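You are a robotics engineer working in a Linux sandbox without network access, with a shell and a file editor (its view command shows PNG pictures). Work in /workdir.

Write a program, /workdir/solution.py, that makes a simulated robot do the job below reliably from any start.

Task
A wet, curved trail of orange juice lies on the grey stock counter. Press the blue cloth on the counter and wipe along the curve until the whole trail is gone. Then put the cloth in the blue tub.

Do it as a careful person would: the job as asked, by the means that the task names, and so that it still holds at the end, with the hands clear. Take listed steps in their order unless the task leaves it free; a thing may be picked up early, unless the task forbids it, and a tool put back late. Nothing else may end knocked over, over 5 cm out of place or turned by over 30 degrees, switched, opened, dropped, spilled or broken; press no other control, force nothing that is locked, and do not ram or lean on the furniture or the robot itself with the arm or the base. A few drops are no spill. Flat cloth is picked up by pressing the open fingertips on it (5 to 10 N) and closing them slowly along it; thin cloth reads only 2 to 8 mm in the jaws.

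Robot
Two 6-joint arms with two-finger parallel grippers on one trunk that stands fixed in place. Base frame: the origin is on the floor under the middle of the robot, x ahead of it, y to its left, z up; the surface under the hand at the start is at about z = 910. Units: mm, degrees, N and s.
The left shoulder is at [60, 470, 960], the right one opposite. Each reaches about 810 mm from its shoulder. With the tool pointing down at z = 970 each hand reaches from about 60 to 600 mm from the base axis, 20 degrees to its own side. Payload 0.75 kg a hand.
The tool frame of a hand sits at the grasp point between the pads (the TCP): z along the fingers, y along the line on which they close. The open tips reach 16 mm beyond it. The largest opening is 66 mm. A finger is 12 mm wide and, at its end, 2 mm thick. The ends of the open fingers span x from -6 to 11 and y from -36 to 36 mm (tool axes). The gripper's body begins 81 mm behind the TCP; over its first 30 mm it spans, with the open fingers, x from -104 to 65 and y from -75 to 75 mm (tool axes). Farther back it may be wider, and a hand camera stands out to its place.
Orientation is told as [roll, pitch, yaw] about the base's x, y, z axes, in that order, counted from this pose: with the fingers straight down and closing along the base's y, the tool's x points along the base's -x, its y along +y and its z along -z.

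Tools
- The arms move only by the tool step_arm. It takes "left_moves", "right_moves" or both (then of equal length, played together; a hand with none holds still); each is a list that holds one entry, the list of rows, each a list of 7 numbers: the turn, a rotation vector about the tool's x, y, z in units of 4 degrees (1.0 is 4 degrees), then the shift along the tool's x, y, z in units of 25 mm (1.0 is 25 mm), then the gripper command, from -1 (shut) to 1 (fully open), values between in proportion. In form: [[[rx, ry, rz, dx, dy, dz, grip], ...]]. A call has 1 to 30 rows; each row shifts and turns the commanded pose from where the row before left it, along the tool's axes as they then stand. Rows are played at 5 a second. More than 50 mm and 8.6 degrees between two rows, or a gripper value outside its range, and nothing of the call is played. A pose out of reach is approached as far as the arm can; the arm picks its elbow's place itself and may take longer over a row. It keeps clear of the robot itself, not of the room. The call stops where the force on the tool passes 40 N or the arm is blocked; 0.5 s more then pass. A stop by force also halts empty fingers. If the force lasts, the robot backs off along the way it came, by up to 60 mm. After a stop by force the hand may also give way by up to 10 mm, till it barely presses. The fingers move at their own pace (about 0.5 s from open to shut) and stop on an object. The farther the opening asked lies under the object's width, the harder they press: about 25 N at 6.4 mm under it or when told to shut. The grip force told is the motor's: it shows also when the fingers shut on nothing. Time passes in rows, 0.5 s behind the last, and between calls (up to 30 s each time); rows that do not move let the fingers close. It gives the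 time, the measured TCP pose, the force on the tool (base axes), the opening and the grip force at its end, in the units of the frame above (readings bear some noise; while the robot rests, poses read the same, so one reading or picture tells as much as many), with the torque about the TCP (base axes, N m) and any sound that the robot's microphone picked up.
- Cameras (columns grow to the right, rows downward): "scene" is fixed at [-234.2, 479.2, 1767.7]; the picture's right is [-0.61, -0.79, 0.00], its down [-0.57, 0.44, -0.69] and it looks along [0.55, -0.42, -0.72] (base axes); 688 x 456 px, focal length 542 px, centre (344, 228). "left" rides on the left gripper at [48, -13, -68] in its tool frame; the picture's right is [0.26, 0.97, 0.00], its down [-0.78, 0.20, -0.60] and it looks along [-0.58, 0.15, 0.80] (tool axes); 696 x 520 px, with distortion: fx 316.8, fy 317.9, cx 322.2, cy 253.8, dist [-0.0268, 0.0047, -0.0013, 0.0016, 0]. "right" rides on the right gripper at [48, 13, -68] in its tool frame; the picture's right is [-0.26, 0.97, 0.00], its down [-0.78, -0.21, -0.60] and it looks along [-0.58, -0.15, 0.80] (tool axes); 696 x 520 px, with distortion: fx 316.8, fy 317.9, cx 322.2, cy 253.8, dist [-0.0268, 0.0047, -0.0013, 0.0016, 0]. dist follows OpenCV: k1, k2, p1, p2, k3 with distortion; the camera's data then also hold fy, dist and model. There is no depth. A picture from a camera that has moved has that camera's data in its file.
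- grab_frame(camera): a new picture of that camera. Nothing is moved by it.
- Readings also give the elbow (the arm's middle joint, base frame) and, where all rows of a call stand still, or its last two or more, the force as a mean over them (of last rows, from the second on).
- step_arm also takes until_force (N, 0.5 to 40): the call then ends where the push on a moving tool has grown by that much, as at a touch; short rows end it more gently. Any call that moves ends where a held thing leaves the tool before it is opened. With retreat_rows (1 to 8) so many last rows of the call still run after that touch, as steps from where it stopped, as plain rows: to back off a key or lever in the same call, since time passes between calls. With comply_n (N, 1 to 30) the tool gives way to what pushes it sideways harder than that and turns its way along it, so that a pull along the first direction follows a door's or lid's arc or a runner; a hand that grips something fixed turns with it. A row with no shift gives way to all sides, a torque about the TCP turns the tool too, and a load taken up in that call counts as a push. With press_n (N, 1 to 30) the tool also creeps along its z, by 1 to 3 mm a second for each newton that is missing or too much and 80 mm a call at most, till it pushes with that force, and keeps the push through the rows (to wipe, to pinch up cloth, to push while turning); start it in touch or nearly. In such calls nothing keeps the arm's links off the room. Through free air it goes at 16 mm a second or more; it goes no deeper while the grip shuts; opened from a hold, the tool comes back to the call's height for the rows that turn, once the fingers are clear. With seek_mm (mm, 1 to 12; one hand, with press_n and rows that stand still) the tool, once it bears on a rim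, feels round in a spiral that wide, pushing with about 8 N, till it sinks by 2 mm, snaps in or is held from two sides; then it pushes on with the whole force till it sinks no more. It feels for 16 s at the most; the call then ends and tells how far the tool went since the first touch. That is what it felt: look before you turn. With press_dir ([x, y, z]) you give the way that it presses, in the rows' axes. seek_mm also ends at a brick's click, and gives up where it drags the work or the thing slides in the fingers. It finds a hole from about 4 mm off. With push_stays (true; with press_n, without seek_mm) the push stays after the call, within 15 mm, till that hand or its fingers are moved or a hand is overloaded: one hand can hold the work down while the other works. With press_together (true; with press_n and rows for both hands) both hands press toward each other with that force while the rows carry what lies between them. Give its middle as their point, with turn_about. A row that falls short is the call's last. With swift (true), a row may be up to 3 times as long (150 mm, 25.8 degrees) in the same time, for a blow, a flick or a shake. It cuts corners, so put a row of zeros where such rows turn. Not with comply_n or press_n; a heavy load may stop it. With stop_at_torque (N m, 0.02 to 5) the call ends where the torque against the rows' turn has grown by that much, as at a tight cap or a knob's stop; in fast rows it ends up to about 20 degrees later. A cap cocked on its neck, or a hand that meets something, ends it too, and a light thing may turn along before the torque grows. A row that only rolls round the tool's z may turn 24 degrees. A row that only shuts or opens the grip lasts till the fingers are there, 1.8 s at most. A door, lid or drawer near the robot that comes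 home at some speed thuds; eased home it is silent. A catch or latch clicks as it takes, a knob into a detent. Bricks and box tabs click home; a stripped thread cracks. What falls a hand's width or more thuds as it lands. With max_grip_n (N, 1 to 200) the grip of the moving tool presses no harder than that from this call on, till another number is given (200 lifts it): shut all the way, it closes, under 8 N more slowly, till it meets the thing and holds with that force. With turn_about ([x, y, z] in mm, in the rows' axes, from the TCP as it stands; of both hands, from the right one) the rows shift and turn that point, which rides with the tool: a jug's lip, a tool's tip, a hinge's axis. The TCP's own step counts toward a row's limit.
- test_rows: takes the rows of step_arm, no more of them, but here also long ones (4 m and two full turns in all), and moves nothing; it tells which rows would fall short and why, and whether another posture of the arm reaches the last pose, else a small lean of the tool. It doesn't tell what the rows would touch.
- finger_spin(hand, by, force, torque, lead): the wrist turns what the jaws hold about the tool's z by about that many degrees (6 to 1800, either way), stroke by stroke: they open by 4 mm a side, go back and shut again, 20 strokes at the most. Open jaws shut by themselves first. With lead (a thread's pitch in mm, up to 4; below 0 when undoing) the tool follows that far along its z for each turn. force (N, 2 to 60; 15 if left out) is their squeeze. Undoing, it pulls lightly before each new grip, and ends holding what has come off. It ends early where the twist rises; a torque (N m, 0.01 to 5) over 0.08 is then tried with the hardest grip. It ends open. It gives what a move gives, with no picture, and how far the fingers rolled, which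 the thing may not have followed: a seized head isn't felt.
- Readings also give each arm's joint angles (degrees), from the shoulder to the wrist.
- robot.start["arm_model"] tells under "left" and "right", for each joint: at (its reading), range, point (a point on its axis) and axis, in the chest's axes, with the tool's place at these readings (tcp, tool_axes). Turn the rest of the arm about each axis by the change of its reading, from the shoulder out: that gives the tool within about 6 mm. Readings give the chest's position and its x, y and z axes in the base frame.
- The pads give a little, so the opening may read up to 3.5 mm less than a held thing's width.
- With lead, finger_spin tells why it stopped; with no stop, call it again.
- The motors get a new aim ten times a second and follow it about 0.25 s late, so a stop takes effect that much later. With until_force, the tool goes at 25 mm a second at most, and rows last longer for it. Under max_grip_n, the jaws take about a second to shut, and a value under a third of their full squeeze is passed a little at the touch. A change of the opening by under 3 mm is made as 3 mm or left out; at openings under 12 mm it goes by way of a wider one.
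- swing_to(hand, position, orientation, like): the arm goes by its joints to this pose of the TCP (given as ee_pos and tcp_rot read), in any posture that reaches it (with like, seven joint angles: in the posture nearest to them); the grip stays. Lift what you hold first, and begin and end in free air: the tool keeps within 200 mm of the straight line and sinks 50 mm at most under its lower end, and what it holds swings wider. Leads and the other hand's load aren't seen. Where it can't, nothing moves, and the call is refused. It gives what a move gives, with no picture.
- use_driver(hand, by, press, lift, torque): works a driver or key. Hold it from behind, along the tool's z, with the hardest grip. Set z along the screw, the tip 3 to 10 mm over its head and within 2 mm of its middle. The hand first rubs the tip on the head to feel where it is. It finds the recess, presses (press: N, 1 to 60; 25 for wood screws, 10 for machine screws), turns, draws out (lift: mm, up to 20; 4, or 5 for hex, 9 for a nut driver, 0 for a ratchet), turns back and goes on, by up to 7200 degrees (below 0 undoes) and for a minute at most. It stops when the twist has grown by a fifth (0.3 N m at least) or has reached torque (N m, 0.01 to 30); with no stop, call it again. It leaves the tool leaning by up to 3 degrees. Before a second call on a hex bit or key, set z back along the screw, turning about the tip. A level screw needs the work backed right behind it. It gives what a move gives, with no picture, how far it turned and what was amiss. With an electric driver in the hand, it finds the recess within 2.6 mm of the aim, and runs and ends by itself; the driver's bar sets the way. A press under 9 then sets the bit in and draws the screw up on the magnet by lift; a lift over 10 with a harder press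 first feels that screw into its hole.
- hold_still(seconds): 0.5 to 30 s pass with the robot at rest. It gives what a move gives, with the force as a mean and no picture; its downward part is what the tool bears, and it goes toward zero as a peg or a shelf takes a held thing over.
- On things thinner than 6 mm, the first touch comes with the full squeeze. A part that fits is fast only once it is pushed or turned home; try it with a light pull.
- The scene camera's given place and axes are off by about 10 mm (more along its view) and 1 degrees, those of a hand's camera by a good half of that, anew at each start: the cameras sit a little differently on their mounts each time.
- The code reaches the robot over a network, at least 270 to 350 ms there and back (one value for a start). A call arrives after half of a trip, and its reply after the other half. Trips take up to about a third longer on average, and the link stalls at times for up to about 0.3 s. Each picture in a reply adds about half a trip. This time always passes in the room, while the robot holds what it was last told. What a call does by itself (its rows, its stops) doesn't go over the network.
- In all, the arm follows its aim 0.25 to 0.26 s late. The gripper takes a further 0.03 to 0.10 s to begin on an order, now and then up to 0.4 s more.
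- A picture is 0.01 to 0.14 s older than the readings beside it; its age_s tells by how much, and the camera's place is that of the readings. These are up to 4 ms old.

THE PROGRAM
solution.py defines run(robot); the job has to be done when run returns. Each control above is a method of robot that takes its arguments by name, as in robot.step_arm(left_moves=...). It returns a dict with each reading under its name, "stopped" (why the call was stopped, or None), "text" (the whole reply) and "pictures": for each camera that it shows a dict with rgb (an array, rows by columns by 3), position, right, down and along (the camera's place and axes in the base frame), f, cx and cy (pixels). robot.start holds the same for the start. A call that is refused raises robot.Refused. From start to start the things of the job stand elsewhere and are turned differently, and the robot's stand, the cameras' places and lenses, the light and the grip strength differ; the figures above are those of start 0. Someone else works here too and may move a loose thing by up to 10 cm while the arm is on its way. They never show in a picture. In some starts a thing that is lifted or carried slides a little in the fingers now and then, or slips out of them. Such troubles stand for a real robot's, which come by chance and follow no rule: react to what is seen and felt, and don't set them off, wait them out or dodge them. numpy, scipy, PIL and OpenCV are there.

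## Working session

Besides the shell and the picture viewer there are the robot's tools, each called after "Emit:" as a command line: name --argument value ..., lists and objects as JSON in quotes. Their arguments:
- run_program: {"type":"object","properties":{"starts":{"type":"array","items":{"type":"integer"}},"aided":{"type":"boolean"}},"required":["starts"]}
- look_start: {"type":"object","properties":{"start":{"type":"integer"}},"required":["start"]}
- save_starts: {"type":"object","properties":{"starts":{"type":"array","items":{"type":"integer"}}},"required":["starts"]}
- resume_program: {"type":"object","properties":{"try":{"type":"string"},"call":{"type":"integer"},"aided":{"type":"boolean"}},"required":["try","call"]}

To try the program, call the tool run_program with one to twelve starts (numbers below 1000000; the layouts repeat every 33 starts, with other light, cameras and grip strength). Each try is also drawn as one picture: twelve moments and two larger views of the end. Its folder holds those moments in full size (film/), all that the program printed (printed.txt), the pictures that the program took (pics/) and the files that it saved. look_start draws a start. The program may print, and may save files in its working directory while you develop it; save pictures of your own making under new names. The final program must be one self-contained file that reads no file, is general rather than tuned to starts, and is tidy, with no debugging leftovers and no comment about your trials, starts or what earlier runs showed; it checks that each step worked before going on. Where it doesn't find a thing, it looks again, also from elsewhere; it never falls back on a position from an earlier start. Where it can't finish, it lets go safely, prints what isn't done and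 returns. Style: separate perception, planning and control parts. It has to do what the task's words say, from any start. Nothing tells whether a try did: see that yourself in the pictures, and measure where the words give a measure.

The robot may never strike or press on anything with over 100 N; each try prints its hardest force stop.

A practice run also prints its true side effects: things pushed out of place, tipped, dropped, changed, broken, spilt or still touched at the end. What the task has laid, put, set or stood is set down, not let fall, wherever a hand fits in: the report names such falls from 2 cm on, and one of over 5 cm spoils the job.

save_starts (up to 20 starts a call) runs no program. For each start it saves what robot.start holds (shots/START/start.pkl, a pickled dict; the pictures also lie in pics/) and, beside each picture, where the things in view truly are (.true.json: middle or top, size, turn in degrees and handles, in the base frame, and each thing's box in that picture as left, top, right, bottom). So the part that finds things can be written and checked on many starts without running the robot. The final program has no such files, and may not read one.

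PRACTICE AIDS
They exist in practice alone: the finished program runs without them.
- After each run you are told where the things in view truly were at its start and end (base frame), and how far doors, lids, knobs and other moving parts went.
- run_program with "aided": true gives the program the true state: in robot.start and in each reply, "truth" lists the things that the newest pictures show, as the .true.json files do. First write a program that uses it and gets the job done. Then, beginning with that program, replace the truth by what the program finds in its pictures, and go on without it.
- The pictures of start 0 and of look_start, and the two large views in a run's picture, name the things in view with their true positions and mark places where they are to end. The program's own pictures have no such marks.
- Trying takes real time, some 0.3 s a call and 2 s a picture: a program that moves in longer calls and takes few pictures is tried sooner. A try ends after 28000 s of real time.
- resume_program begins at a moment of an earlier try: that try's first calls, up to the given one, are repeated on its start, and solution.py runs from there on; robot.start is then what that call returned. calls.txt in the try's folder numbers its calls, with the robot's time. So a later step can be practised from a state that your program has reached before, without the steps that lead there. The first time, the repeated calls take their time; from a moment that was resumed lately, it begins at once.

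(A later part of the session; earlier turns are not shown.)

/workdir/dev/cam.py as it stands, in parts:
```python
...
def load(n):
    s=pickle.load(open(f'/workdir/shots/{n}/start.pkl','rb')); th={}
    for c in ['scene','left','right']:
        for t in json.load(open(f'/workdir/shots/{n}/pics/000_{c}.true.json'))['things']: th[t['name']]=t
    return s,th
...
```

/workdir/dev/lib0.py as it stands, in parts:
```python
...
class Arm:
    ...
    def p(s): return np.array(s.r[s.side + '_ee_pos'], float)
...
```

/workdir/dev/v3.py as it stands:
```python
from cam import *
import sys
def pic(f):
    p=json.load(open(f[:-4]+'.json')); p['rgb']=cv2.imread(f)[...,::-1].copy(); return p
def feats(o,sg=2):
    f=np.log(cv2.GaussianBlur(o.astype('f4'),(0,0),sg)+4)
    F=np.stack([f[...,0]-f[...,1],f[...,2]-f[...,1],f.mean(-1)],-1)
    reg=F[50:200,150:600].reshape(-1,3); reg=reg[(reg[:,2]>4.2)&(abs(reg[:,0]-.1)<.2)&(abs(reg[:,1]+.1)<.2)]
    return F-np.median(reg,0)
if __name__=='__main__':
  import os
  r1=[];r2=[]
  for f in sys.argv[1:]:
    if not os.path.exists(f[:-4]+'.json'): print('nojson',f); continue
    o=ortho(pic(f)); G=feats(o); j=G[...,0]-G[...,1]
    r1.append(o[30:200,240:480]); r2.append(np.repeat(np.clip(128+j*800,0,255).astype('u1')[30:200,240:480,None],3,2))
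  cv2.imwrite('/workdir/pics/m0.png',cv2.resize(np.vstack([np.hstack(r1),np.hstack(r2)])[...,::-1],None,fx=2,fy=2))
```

View /workdir/pics/m0.png

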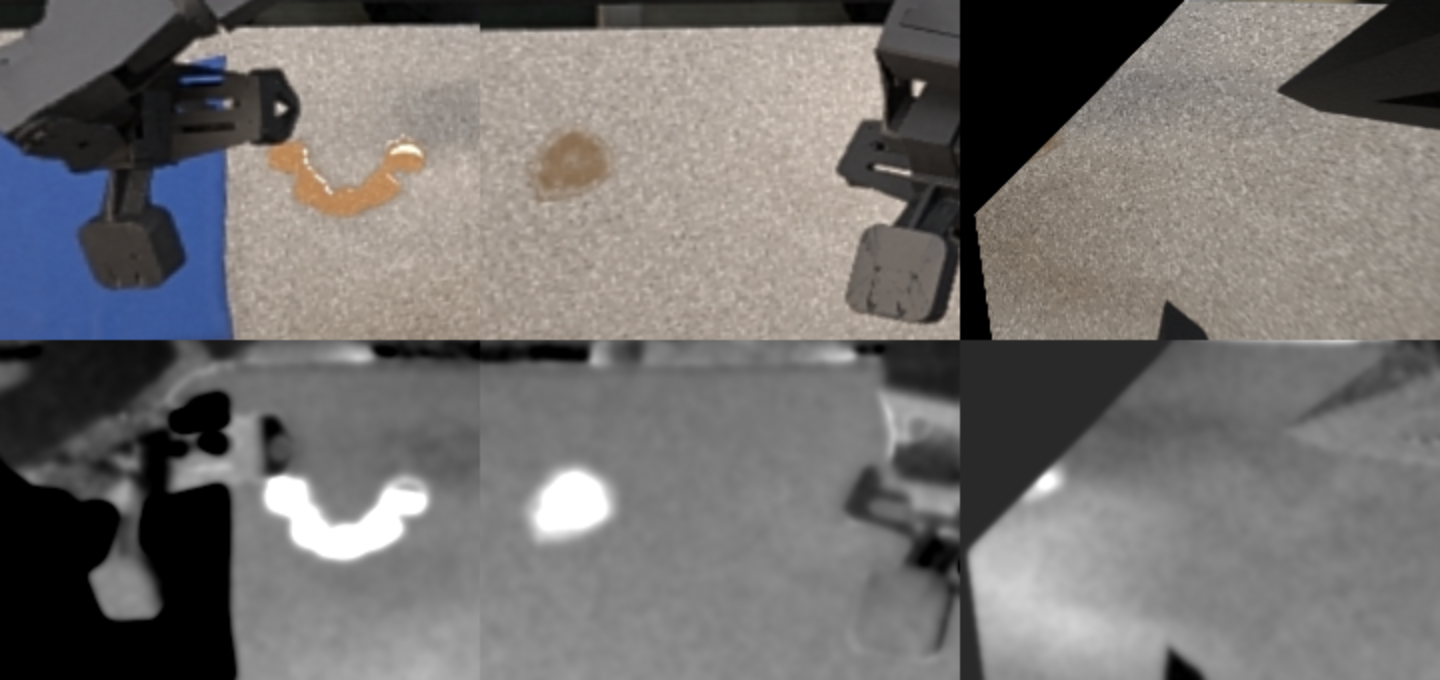

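```bash
cd /workdir/dev; cat > p0_head.py <<'EOF'
"""Wipe a curved trail of juice off the counter with the cloth, then put the cloth in the tub.

Perception turns camera pictures into top-down maps of the counter, planning turns these into
fingertip paths, control plays the paths on the arms, and Job runs and checks the steps.
Units are mm, degrees and N; positions are in the base frame.
"""
from dataclasses import dataclass

import cv2
import numpy as np
from scipy import ndimage
from scipy.optimize import least_squares, minimize
from scipy.sparse.csgraph import dijkstra
from scipy.spatial.distance import cdist
from scipy.spatial.transform import Rotation

COUNTER_Z = 910.0
TUB_SIZE = np.array([200.0, 170.0])
TUB_HEIGHT = 70.0
RIM_Z = COUNTER_Z + TUB_HEIGHT
UP = np.array([0.0, 0.0, 1.0])


def unit(v):
    return np.asarray(v, float) / max(np.linalg.norm(v), 1e-9)


def at_height(xy, z):
    return np.array([xy[0], xy[1], z], float)


def rotation(degrees):
    """Matrix of a rotation vector given in degrees."""
    return Rotation.from_rotvec(degrees, degrees=True).as_matrix()


def plane_rotation(degrees):
    return rotation(UP * degrees)[:2, :2]


EOF
cat > p1_view.py <<'EOF'
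# ======================================================================================
# Perception
# ======================================================================================

CELL = 2.0
MAP_ORIGIN = np.array([120.0, -640.0])
MAP_SHAPE = (330, 720)
MAP_XY = np.stack(np.indices(MAP_SHAPE), -1) * CELL + MAP_ORIGIN


def to_cell(xy):
    return (np.asarray(xy, float) - MAP_ORIGIN) / CELL


def map_values(grid, xy):
    """The map's values at these places."""
    cells = np.clip(np.round(to_cell(xy)).astype(int), 0, np.array(MAP_SHAPE) - 1)
    return grid[cells[..., 0], cells[..., 1]]


def outline_mask(points):
    """Map of the convex hull of these places."""
    hull = cv2.convexHull(np.round(to_cell(points)[:, ::-1] * 16).astype(np.int32))
    return cv2.fillConvexPoly(np.zeros(MAP_SHAPE, np.uint8), hull, 1, shift=4) > 0


def depth_inside(mask):
    return cv2.distanceTransform(mask.astype(np.uint8), cv2.DIST_L2, 5) * CELL


def grow(mask, mm):
    return depth_inside(~mask) <= mm


def shrink(mask, mm):
    return depth_inside(mask) > mm


def area(mask):
    return np.count_nonzero(mask) * CELL ** 2


def blobs(mask, min_area):
    """The connected parts of a mask, largest first."""
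    count, labels, stats, _ = cv2.connectedComponentsWithStats(mask.astype(np.uint8))
    sizes = stats[:, cv2.CC_STAT_AREA] * CELL ** 2
    return [labels == i for i in sorted(range(1, count), key=lambda i: -sizes[i]) if sizes[i] >= min_area]


def hit_plane(position, rays, z):
    return (position + rays * ((z - position[2]) / rays[..., 2:]))[..., :2]


class View:
    """One picture with its camera pose, classified by colour on a top-down map of the counter."""

    def __init__(self, camera, picture, pivot=None):
        self.camera, self.picture = camera, picture
        self.told_position = np.array(picture["position"], float)
        self.told_axes = np.array([picture[k] for k in ("right", "down", "along")], float).T
        self.pivot = self.told_position if pivot is None else np.array(pivot, float)
        self.correct(np.zeros(6))

    def pose(self, correction):
        """Camera position and axes after a shift and a turn about the pivot."""
        turn = rotation(correction[3:])
        return self.pivot + correction[:3] + turn @ (self.told_position - self.pivot), turn @ self.told_axes

    def correct(self, correction):
        self.correction = np.array(correction, float)
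        self.position, self.axes = self.pose(self.correction)
        self._classify()

    def rays(self, xy):
        """Directions, in the camera's axes, to these places on the counter."""
        xy = np.asarray(xy, float)
        points = np.concatenate([xy, np.full(xy.shape[:-1] + (1,), COUNTER_Z)], -1)
        return (points - self.position) @ self.axes

    def on_map(self, xy, z):
        """Where points at height z appear on the map."""
        eye = self.position
        return eye[:2] + (np.asarray(xy) - eye[:2]) * (eye[2] - COUNTER_Z) / max(eye[2] - z, 10.0)

    def off_map(self, xy, z):
        """Where things seen at these map places are if they lie at height z."""
        eye = self.position
        return eye[:2] + (np.asarray(xy) - eye[:2]) * (eye[2] - z) / (eye[2] - COUNTER_Z)

    def _pixels(self, rays):
        pic = self.picture
        x, y = np.moveaxis(rays[..., :2] / np.maximum(rays[..., 2:], 1e-3), -1, 0)
        r2 = np.minimum(x * x + y * y, 4.0)
        if pic.get("dist") is not None:
            k1, k2, p1, p2, k3 = pic["dist"]
            gain = 1 + r2 * (k1 + r2 * (k2 + r2 * k3))
            x, y = (x * gain + 2 * p1 * x * y + p2 * (r2 + 2 * x * x),
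                    y * gain + 2 * p2 * x * y + p1 * (r2 + 2 * y * y))
        u = np.where(r2 < 4.0, pic["cx"] + pic["f"] * x, -1.0)
        v = np.where(r2 < 4.0, pic["cy"] + (pic.get("fy") or pic["f"]) * y, -1.0)
        return u.astype(np.float32), v.astype(np.float32)

    def _classify(self):
        rgb = np.asarray(self.picture["rgb"], np.float32)
        if self.camera != "scene":
            rgb = cv2.GaussianBlur(rgb, (0, 0), 0.8)
        u, v = self._pixels(self.rays(MAP_XY))
        self.seen = (u > 1) & (v > 1) & (u < rgb.shape[1] - 2) & (v < rgb.shape[0] - 2)
        self.top = cv2.remap(rgb, u, v, cv2.INTER_LINEAR, borderMode=cv2.BORDER_REPLICATE)

        logs = np.log(cv2.GaussianBlur(self.top, (0, 0), 1.0) + 4)
        colour = np.stack([logs[..., 0] - logs[..., 1], logs[..., 2] - logs[..., 1], logs.mean(-1)], -1)
        grey = self.seen & (np.abs(colour[..., 0] - 0.1) < 0.2) & (np.abs(colour[..., 1] + 0.1) < 0.2)
        grey &= colour[..., 2] > 4.2
        if area(grey) > 2000:
            colour -= np.median(colour[grey], 0)
        else:
            colour -= np.array([0.1, -0.1, 4.8], np.float32)
        red, blue, light = np.moveaxis(colour, -1, 0)
        self.colour = colour

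        self.orangeness = red - blue
        self.counter = self.seen & (np.abs(red) < 0.11) & (np.abs(blue) < 0.13) & (light > -0.5)
        self.juice = (self.seen & (red > 0.14) & (red < 0.42) & (blue < -0.18) & (blue > -0.55)
                      & (light > -0.5) & (red > -0.5 * blue))
        bluish = self.seen & (blue - red > 0.24) & (blue > 0.1) & (light > -1.6)
        self.cloth = bluish & (blue + 0.65 * red > 0.215)
        self.tub = bluish & ~self.cloth & (red < -0.08)

        shade = np.log(self.top.mean(-1) + 4)
        self.texture = cv2.GaussianBlur(shade, (0, 0), 0.6) - cv2.GaussianBlur(shade, (0, 0), 2.5)
        self.texture *= shrink(self.counter, 4.0)


def match_texture(a, b, search):
    """Rays of two views that meet the same patch of the counter's speckle."""
    half, reach = 14, int(search / CELL)
    clear = cv2.blur(a.counter.astype(np.float32), (2 * half + 1, 2 * half + 1)) > 0.95
    clear &= grow(shrink(b.counter, 10.0), search / 2)
    border = half + reach
    wide = np.pad(b.texture, border)
    cells = np.argwhere(clear[half:-half:half, half:-half:half]) * half + half
    pairs = []
    for i, j in cells[::max(1, len(cells) // 80)]:
        patch = a.texture[i - half:i + half + 1, j - half:j + half + 1]
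        score = cv2.matchTemplate(wide[i:i + 2 * border + 1, j:j + 2 * border + 1], patch, cv2.TM_CCORR)
        r, c = np.unravel_index(np.argmax(score), score.shape)
        if not (0 < r < 2 * reach and 0 < c < 2 * reach):
            continue
        peak = score[r - 1:r + 2, c - 1:c + 2].copy()
        twin = wide[i + r:i + r + 2 * half + 1, j + c:j + c + 2 * half + 1]
        score[max(r - 3, 0):r + 4, max(c - 3, 0):c + 4] = 0
        if peak[1, 1] > max(1.35 * score.max(), 0.3 * np.linalg.norm(patch) * np.linalg.norm(twin)):
            fine = [(p[2] - p[0]) / (4 * p[1] - 2 * p[0] - 2 * p[2] + 1e-9) for p in (peak[:, 1], peak[1])]
            pairs.append([MAP_XY[i, j], MAP_XY[i, j] + (np.array([r, c]) - reach + fine) * CELL])
    if len(pairs) < 6:
        return None
    here, there = np.array(pairs, np.float32).transpose(1, 0, 2)
    _, agree = cv2.estimateAffine2D(here.copy(), there.copy(), ransacReprojThreshold=5.0)
    agree = agree.ravel() > 0
    return (a.rays(here[agree]), b.rays(there[agree])) if agree.sum() >= 6 else None


def align(views, fixed=()):
    """Correct the views' camera poses so that the counter looks the same in all and in the fixed ones."""
    every = list(views) + list(fixed)
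    spread = np.array([[12, 12, 12, 1, 1, 1] if v.camera == "scene" else [4, 4, 4, 3, 3, 3] for v in views])

    def residuals(x, links):
        x = x.reshape(-1, 6)
        poses = [v.pose(c) for v, c in zip(views, x)] + [(v.position, v.axes) for v in fixed]
        gaps = np.concatenate([hit_plane(poses[i][0], ra @ poses[i][1].T, COUNTER_Z)
                               - hit_plane(poses[j][0], rb @ poses[j][1].T, COUNTER_Z)
                               for i, j, ra, rb in links]).ravel()
        return np.concatenate([gaps / (4 + gaps ** 2) ** 0.25, (x / spread).ravel()])

    for search in (70.0, 30.0):
        matches = [(i, j, match_texture(every[i], every[j], search))
                   for i in range(len(views)) for j in range(i + 1, len(every))]
        links = [(i, j, *rays) for i, j, rays in matches if rays is not None]
        if not links:
            return
        start = np.concatenate([v.correction for v in views])
        fit = least_squares(residuals, start, args=(links,), x_scale=spread.ravel(), max_nfev=25)
        for view, correction in zip(views, fit.x.reshape(-1, 6)):
            view.correct(correction)


@dataclass
class Tub:
    centre: np.ndarray
    yaw: float

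    def corners(self, margin=0.0):
        signs = np.array([[1, 1], [1, -1], [-1, -1], [-1, 1]])
        return self.centre + signs * (TUB_SIZE / 2 + margin) @ plane_rotation(self.yaw).T

    def clearance(self, xy):
        """Distance of places from the tub's wall; negative inside."""
        over = np.abs((np.asarray(xy) - self.centre) @ plane_rotation(self.yaw)) - TUB_SIZE / 2
        return np.linalg.norm(np.maximum(over, 0), axis=-1) + np.minimum(over.max(-1), 0)

    def silhouette(self, view):
        return np.vstack([self.corners(-2.0), view.on_map(self.corners(-2.0), RIM_Z)])


def find_tub(views):
    """Fit the tub's box so that its outline covers tub-blue but no bare counter; None if it isn't seen."""
    sums, guesses = [], []
    for view in views:
        parts = blobs(shrink(view.tub, 4.0), 2500)
        if not parts or view.position[2] < RIM_Z + 60:
            continue
        blue = view.tub & grow(np.any(parts, 0), 8.0)
        sums.append((view, np.cumsum(blue.astype(np.float32) - view.counter, 1)))
        guesses.append((area(parts[0]), view.off_map(MAP_XY[parts[0]].mean(0), COUNTER_Z + TUB_HEIGHT / 2)))
    if not guesses:
        return None
    rows = np.arange(MAP_SHAPE[0])

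    def cost(x):
        total = 0.0
        for view, running in sums:
            hull = cv2.convexHull(to_cell(Tub(x[:2], x[2]).silhouette(view)).astype(np.float32))[:, 0]
            a, b = hull[:, None], np.roll(hull, 1, 0)[:, None]
            t = (rows - a[..., 0]) / (b[..., 0] - a[..., 0] + 1e-6)
            cut = np.where((t >= 0) & (t <= 1), a[..., 1] + t * (b[..., 1] - a[..., 1]), np.nan)
            hit = ~np.isnan(cut).all(0)
            for sign, side in ((1, np.nanmin), (-1, np.nanmax)):
                columns = side(cut[:, hit], 0) - 0.5
                total += sign * ndimage.map_coordinates(running, [rows[hit], columns], order=1, mode="nearest").sum()
        return total

    guess = max(guesses, key=lambda g: g[0])[1]
    starts = [np.array([*guess, yaw]) for yaw in range(0, 180, 30)]
    fits = [minimize(cost, x, method="Nelder-Mead",
                     options={"initial_simplex": np.vstack([x, x + np.diag([25, 25, 15])]), "xatol": 0.7, "fatol": 5})
            for x in starts]
    best = min(fits, key=lambda f: f.fun)
    return Tub(best.x[:2], best.x[2] % 180) if -best.fun * CELL ** 2 > 6000 else None


EOF
cat > t1.py <<'EOF'
exec(open('p0_head.py').read()+open('p1_view.py').read())
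import cam,time
np.set_printoptions(precision=1, suppress=True, linewidth=200)
for n in range(20):
    s,th=cam.load(n); t0=time.time()
    V=[View(c,s['pictures'][c],None if c=='scene' else s[c+'_ee_pos']) for c in ['scene','left','right']]
    T=th['returns tub']; t=find_tub(V[:1]); e0=t.centre-T['centre'][:2]
    m=[(lambda r:0 if r is None else len(r[0]))(match_texture(V[i],V[j],70)) for i,j in [(0,1),(0,2),(1,2)]]
    t1=time.time(); align(V); t2=time.time()
    t=find_tub(V[:1]); e1=t.centre-T['centre'][:2]; t=find_tub(V); e2=t.centre-T['centre'][:2]
    print(n,m,'err',e0,e1,e2,round((t.yaw-T['yaw']+90)%180-90,1),'|',V[0].correction,V[1].correction,V[2].correction,round(t2-t1,1),round(time.time()-t2,1))
EOF
python3 t1.py
```

```text
0 [46, 54, 0] err [-0.3 19.6] [ 4.5 10.8] [ 2.6 11.4] 0.4 | [ 2.9 -2.2 -2.1 -0.1 -0.2 -0.5] [ 0.  -0.4  5.4 -1.6 -1.3  2.4] [-0.3  0.7 -3.2  3.1  1.5  3.5] 0.3 0.2
1 [54, 87, 0] err [18.5  5.1] [ 0.4 -5.1] [ 0.8 -2.6] -0.4 | [ 0.7 -6.7  4.  -0.4  0.9  0.3] [ 0.5 -2.  -5.4  1.5 -1.3 -1.5] [-0.6  2.7 11.4 -0.  -0.2 -2.1] 0.3 0.2
2 [54, 49, 0] err [-28.   23.4] [ 2.8 -0.3] [3.1 1.9] 0.0 | [ 9.4  1.4 -5.8 -1.2 -0.8  0.5] [-1.6 -2.4  2.7 -0.2 -0.   2.5] [ 0.6  2.2  3.1  2.5  0.8 -2.4] 0.3 0.2
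3 [45, 80, 0] err [15.2 35.8] [1.3 2.9] [1.8 4.7] -0.0 | [-4.7 -8.5 -9.3 -1.4  0.4 -0.5] [ 0.6  1.3  2.8  4.  -0.9  1.6] [-0.  -0.3  0.6 -2.9  0.5  1.2] 0.3 0.2
4 [49, 92, 0] err [ 14.6 -18.3] [-5.3 -9.5] [-5.9 -8. ] 0.7 | [-11.3  -0.5   5.5   0.6   0.7   0.3] [ 3.1  3.6 -8.6  1.6  1.8  0.1] [-1.8 -3.6 -0.4  0.5  0.3  2.4] 0.3 0.2
5 [61, 40, 9] err [ 19.7 -14.7] [-2.2  1. ] [-1.4  1.8] 0.5 | [ -0.6   0.6 -21.    0.6   1.7  -0.6] [-3.5 -1.7  7.4 -1.2  0.9  0.2] [ 3.6  1.6 -0.3  1.5  0.4 -4. ] 0.3 0.2
6 [90, 36, 10] err [ 2.3 14.1] [ 2.4 -4.6] [ 3.5 -2.6] 0.2 | [ -3.6 -24.2 -13.9   0.1   0.1   0.2] [-1.3  6.2 -0.8 -0.1  1.5  0.9] [ 1.7 -3.5  5.3 -1.  -0.1 -1.2] 0.3 0.2
7 [63, 10, 0] err [1.1 6.1] [ 1.  -3.1] [ 2.1 -1.5] -0.8 | [-3.4  8.3  6.6 -0.7  0.   0.2] [ 0.5 -3.7 -0.1  1.2 -0.8 -1.4] [-0.1  2.8  1.3  5.2 -0.3 -3.7] 0.3 0.2
8 [74, 52, 0] err [-1.4 10.9] [-0.9 -5.5] [ 0.1 -3.6] 0.0 | [-4.4  4.9  9.3 -0.5  0.6  1.3] [ 2.2  0.3 -8.2 -1.5 -0.2 -4.1] [-1.7 -0.8  1.7 -0.7 -0.3 -2. ] 0.2 0.2
9 [82, 84, 0] err [-3.7 -3.4] [ 1.8 -6. ] [ 1.5 -5.2] 1.0 | [-3.2  0.3 15.6  0.   0.1 -0.4] [-0.1 -6.8  2.6  0.7 -1.   1.1] [ 0.5  6.8  4.6 -4.4  0.8 -2. ] 0.2 0.2
10 [84, 68, 24] err [-7.1 -3.7] [-5.   0.2] [-4.4  2.7] 1.3 | [-6.1  3.9  5.7  0.2 -0.5  0.4] [ 2.5  0.4 -9.3  1.1 -1.4 -4.3] [-1.8 -0.8  6.2 -0.4  0.1  0.8] 0.3 0.2
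11 [57, 43, 11] err [-2.5 12. ] [7.8 0.1] [8.1 1. ] -0.1 | [-5.3 -1.5 -6.4 -0.1 -0.4 -0.5] [-3.5 -2.7  3.8  1.4 -0.7 -1.3] [ 4.1  2.8 -0.1 -2.6  0.6  0.7] 0.2 0.2
12 [72, 46, 0] err [35.4 34.9] [ 9.6 -4.6] [ 8.9 -3.3] -0.4 | [ 10.2 -21.6 -21.4  -0.2   0.1  -0.8] [-0.3  8.2 -0.  -2.5  5.4 -0. ] [-0.8 -5.8 -3.2 -3.9  0.   1.1] 0.3 0.2
13 [55, 7, 0] err [  2.4 -11.1] [-4.3 -7. ] [-4.8 -5.7] 0.2 | [  5.6 -19.2  -5.7   0.9   1.2   1.1] [0.1 3.6 3.7 1.1 0.4 2.7] [-0.8 -1.4 -1.5  3.1 -2.  -4.6] 0.2 0.2
14 [95, 33, 25] err [  7.1 -11. ] [ 4.4 -4.7] [ 7.3 -3.5] -0.7 | [ 0.3  4.  -2.2  0.2  0.3  0.3] [ 2.  -4.  -6.7 -0.8 -0.3  0.4] [-2.1  3.5  8.2  1.9  0.6 -0.6] 0.3 0.2
15 [37, 112, 0] err [-8.6 -1.7] [8.6 0.3] [7.7 1. ] 0.9 | [ 4.2  6.9  3.1 -0.8 -0.4  0.7] [-1.  -2.6  0.7 -3.2  0.2 -3.9] [ 0.6  1.8  1.6 -1.3 -0.4 -0.9] 0.3 0.2
16 [53, 109, 0] err [7.3 0.7] [ 1.8 -0.7] [2.1 1.4] 0.3 | [ 5.   0.6 -2.6  0.1  0.7  0.7] [ 0.9 -4.4  7.9  2.5 -2.8  1.6] [-1.4  4.4  0.3  2.3 -3.1  2.9] 0.3 0.2
17 [45, 35, 19] err [6.7 9.7] [0.1 4.2] [3.2 3.3] -0.7 | [ -3.7 -13.1  15.6  -0.2  -0.7   0.8] [ 1.7 -1.4 -0.9  0.9 -3.2  2.4] [-1.3  2.8 -5.3  3.9  0.3  0.8] 0.4 0.2
18 [38, 45, 0] err [-3.3 -5.5] [0.4 2.9] [-0.1  2.8] 0.0 | [ 5.2 -6.8 -8.9  0.6  0.1 -0.3] [-2.2 -2.2  8.9 -2.9  2.2 -3.9] [ 1.7  2.9 -1.9  0.2  0.8 -0.1] 0.3 0.2
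19 [120, 53, 0] err [  3.7 -16.5] [ 3.7 -3.2] [ 4.4 -1.8] -0.7 | [ 7.2 11.3  5.5  0.3  0.1 -0.5] [-2.9 -1.8 -0.1 -0.7  0.7 -1. ] [ 2.1  0.6 -5.4  2.7 -0.7 -2.2] 0.3 0.3
```

```bash
cd /workdir/dev; cat > t2.py <<'EOF'
exec(open('p0_head.py').read()+open('p1_view.py').read())
from v3 import pic
from PIL import Image
np.set_printoptions(precision=2, suppress=True, linewidth=200)
v=View('scene',pic('../runs/002_start0/pics/028_scene.png'))
def show(v):
    o=v.top.copy()*.5; o[v.cloth]=(0,0,255); o[v.tub]=(0,255,255); o[v.juice]=(255,128,0); o[v.counter]=(160,160,160); return np.hstack([v.top[20:,150:620],o[20:,150:620]])
for xy in [(410,-160),(400,-150),(425,-170)]: print('stain',map_values(v.colour,xy))
for x in range(300,420,15): print(x,[map_values(v.colour,(x,y)) for y in (30,45,60)])
a=Image.open('../runs/002_start0/pics/014_scene.png').crop((330,90,450,220)).resize((470,509),Image.LANCZOS)
b=Image.open('../shots/12/pics/000_scene.png').crop((200,40,380,235)).resize((470,509),Image.LANCZOS)
cv2.imwrite('../pics/m0.png',np.vstack([show(v),np.hstack([np.array(a.convert('RGB')),np.array(b.convert('RGB'))])*1.8])[...,::-1])
EOF
python3 t2.py
```

```text
stain [0.   0.01 0.12]
stain [ 0.   -0.    0.04]
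stain [0.   0.01 0.14]
300 [array([-0.43,  0.62, -0.67], dtype=float32), array([-0.09,  0.24, -0.54], dtype=float32), array([-0.  ,  0.03, -0.22], dtype=float32)]
315 [array([-0.46,  0.61, -0.55], dtype=float32), array([-0.32,  0.58, -1.17], dtype=float32), array([ 0.  ,  0.03, -0.33], dtype=float32)]
330 [array([-0.48,  0.62, -0.51], dtype=float32), array([-0.46,  0.69, -1.28], dtype=float32), array([-0.02,  0.05, -0.34], dtype=float32)]
345 [array([-0.45,  0.61, -0.49], dtype=float32), array([-0.4 ,  0.61, -1.14], dtype=float32), array([-0.  ,  0.06, -0.4 ], dtype=float32)]
360 [array([-0.42,  0.58, -0.45], dtype=float32), array([-0.42,  0.57, -1.19], dtype=float32), array([-0.04,  0.08, -0.5 ], dtype=float32)]
375 [array([-0.34,  0.53, -0.44], dtype=float32), array([-0.38,  0.45, -1.18], dtype=float32), array([-0.08,  0.11, -0.58], dtype=float32)]
390 [array([-0.17,  0.34, -0.46], dtype=float32), array([-0.16,  0.23, -0.64], dtype=float32), array([ 0.04, -0.04, -0.07], dtype=float32)]
405 [array([-0.  ,  0.01, -0.03], dtype=float32), array([ 0.  , -0.01,  0.09], dtype=float32), array([ 0.02, -0.01,  0.05], dtype=float32)][ WARN:0@0.604] global loadsave.cpp:1063 imwrite_ Unsupported depth image for selected encoder is fallbacked to CV_8U.
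```

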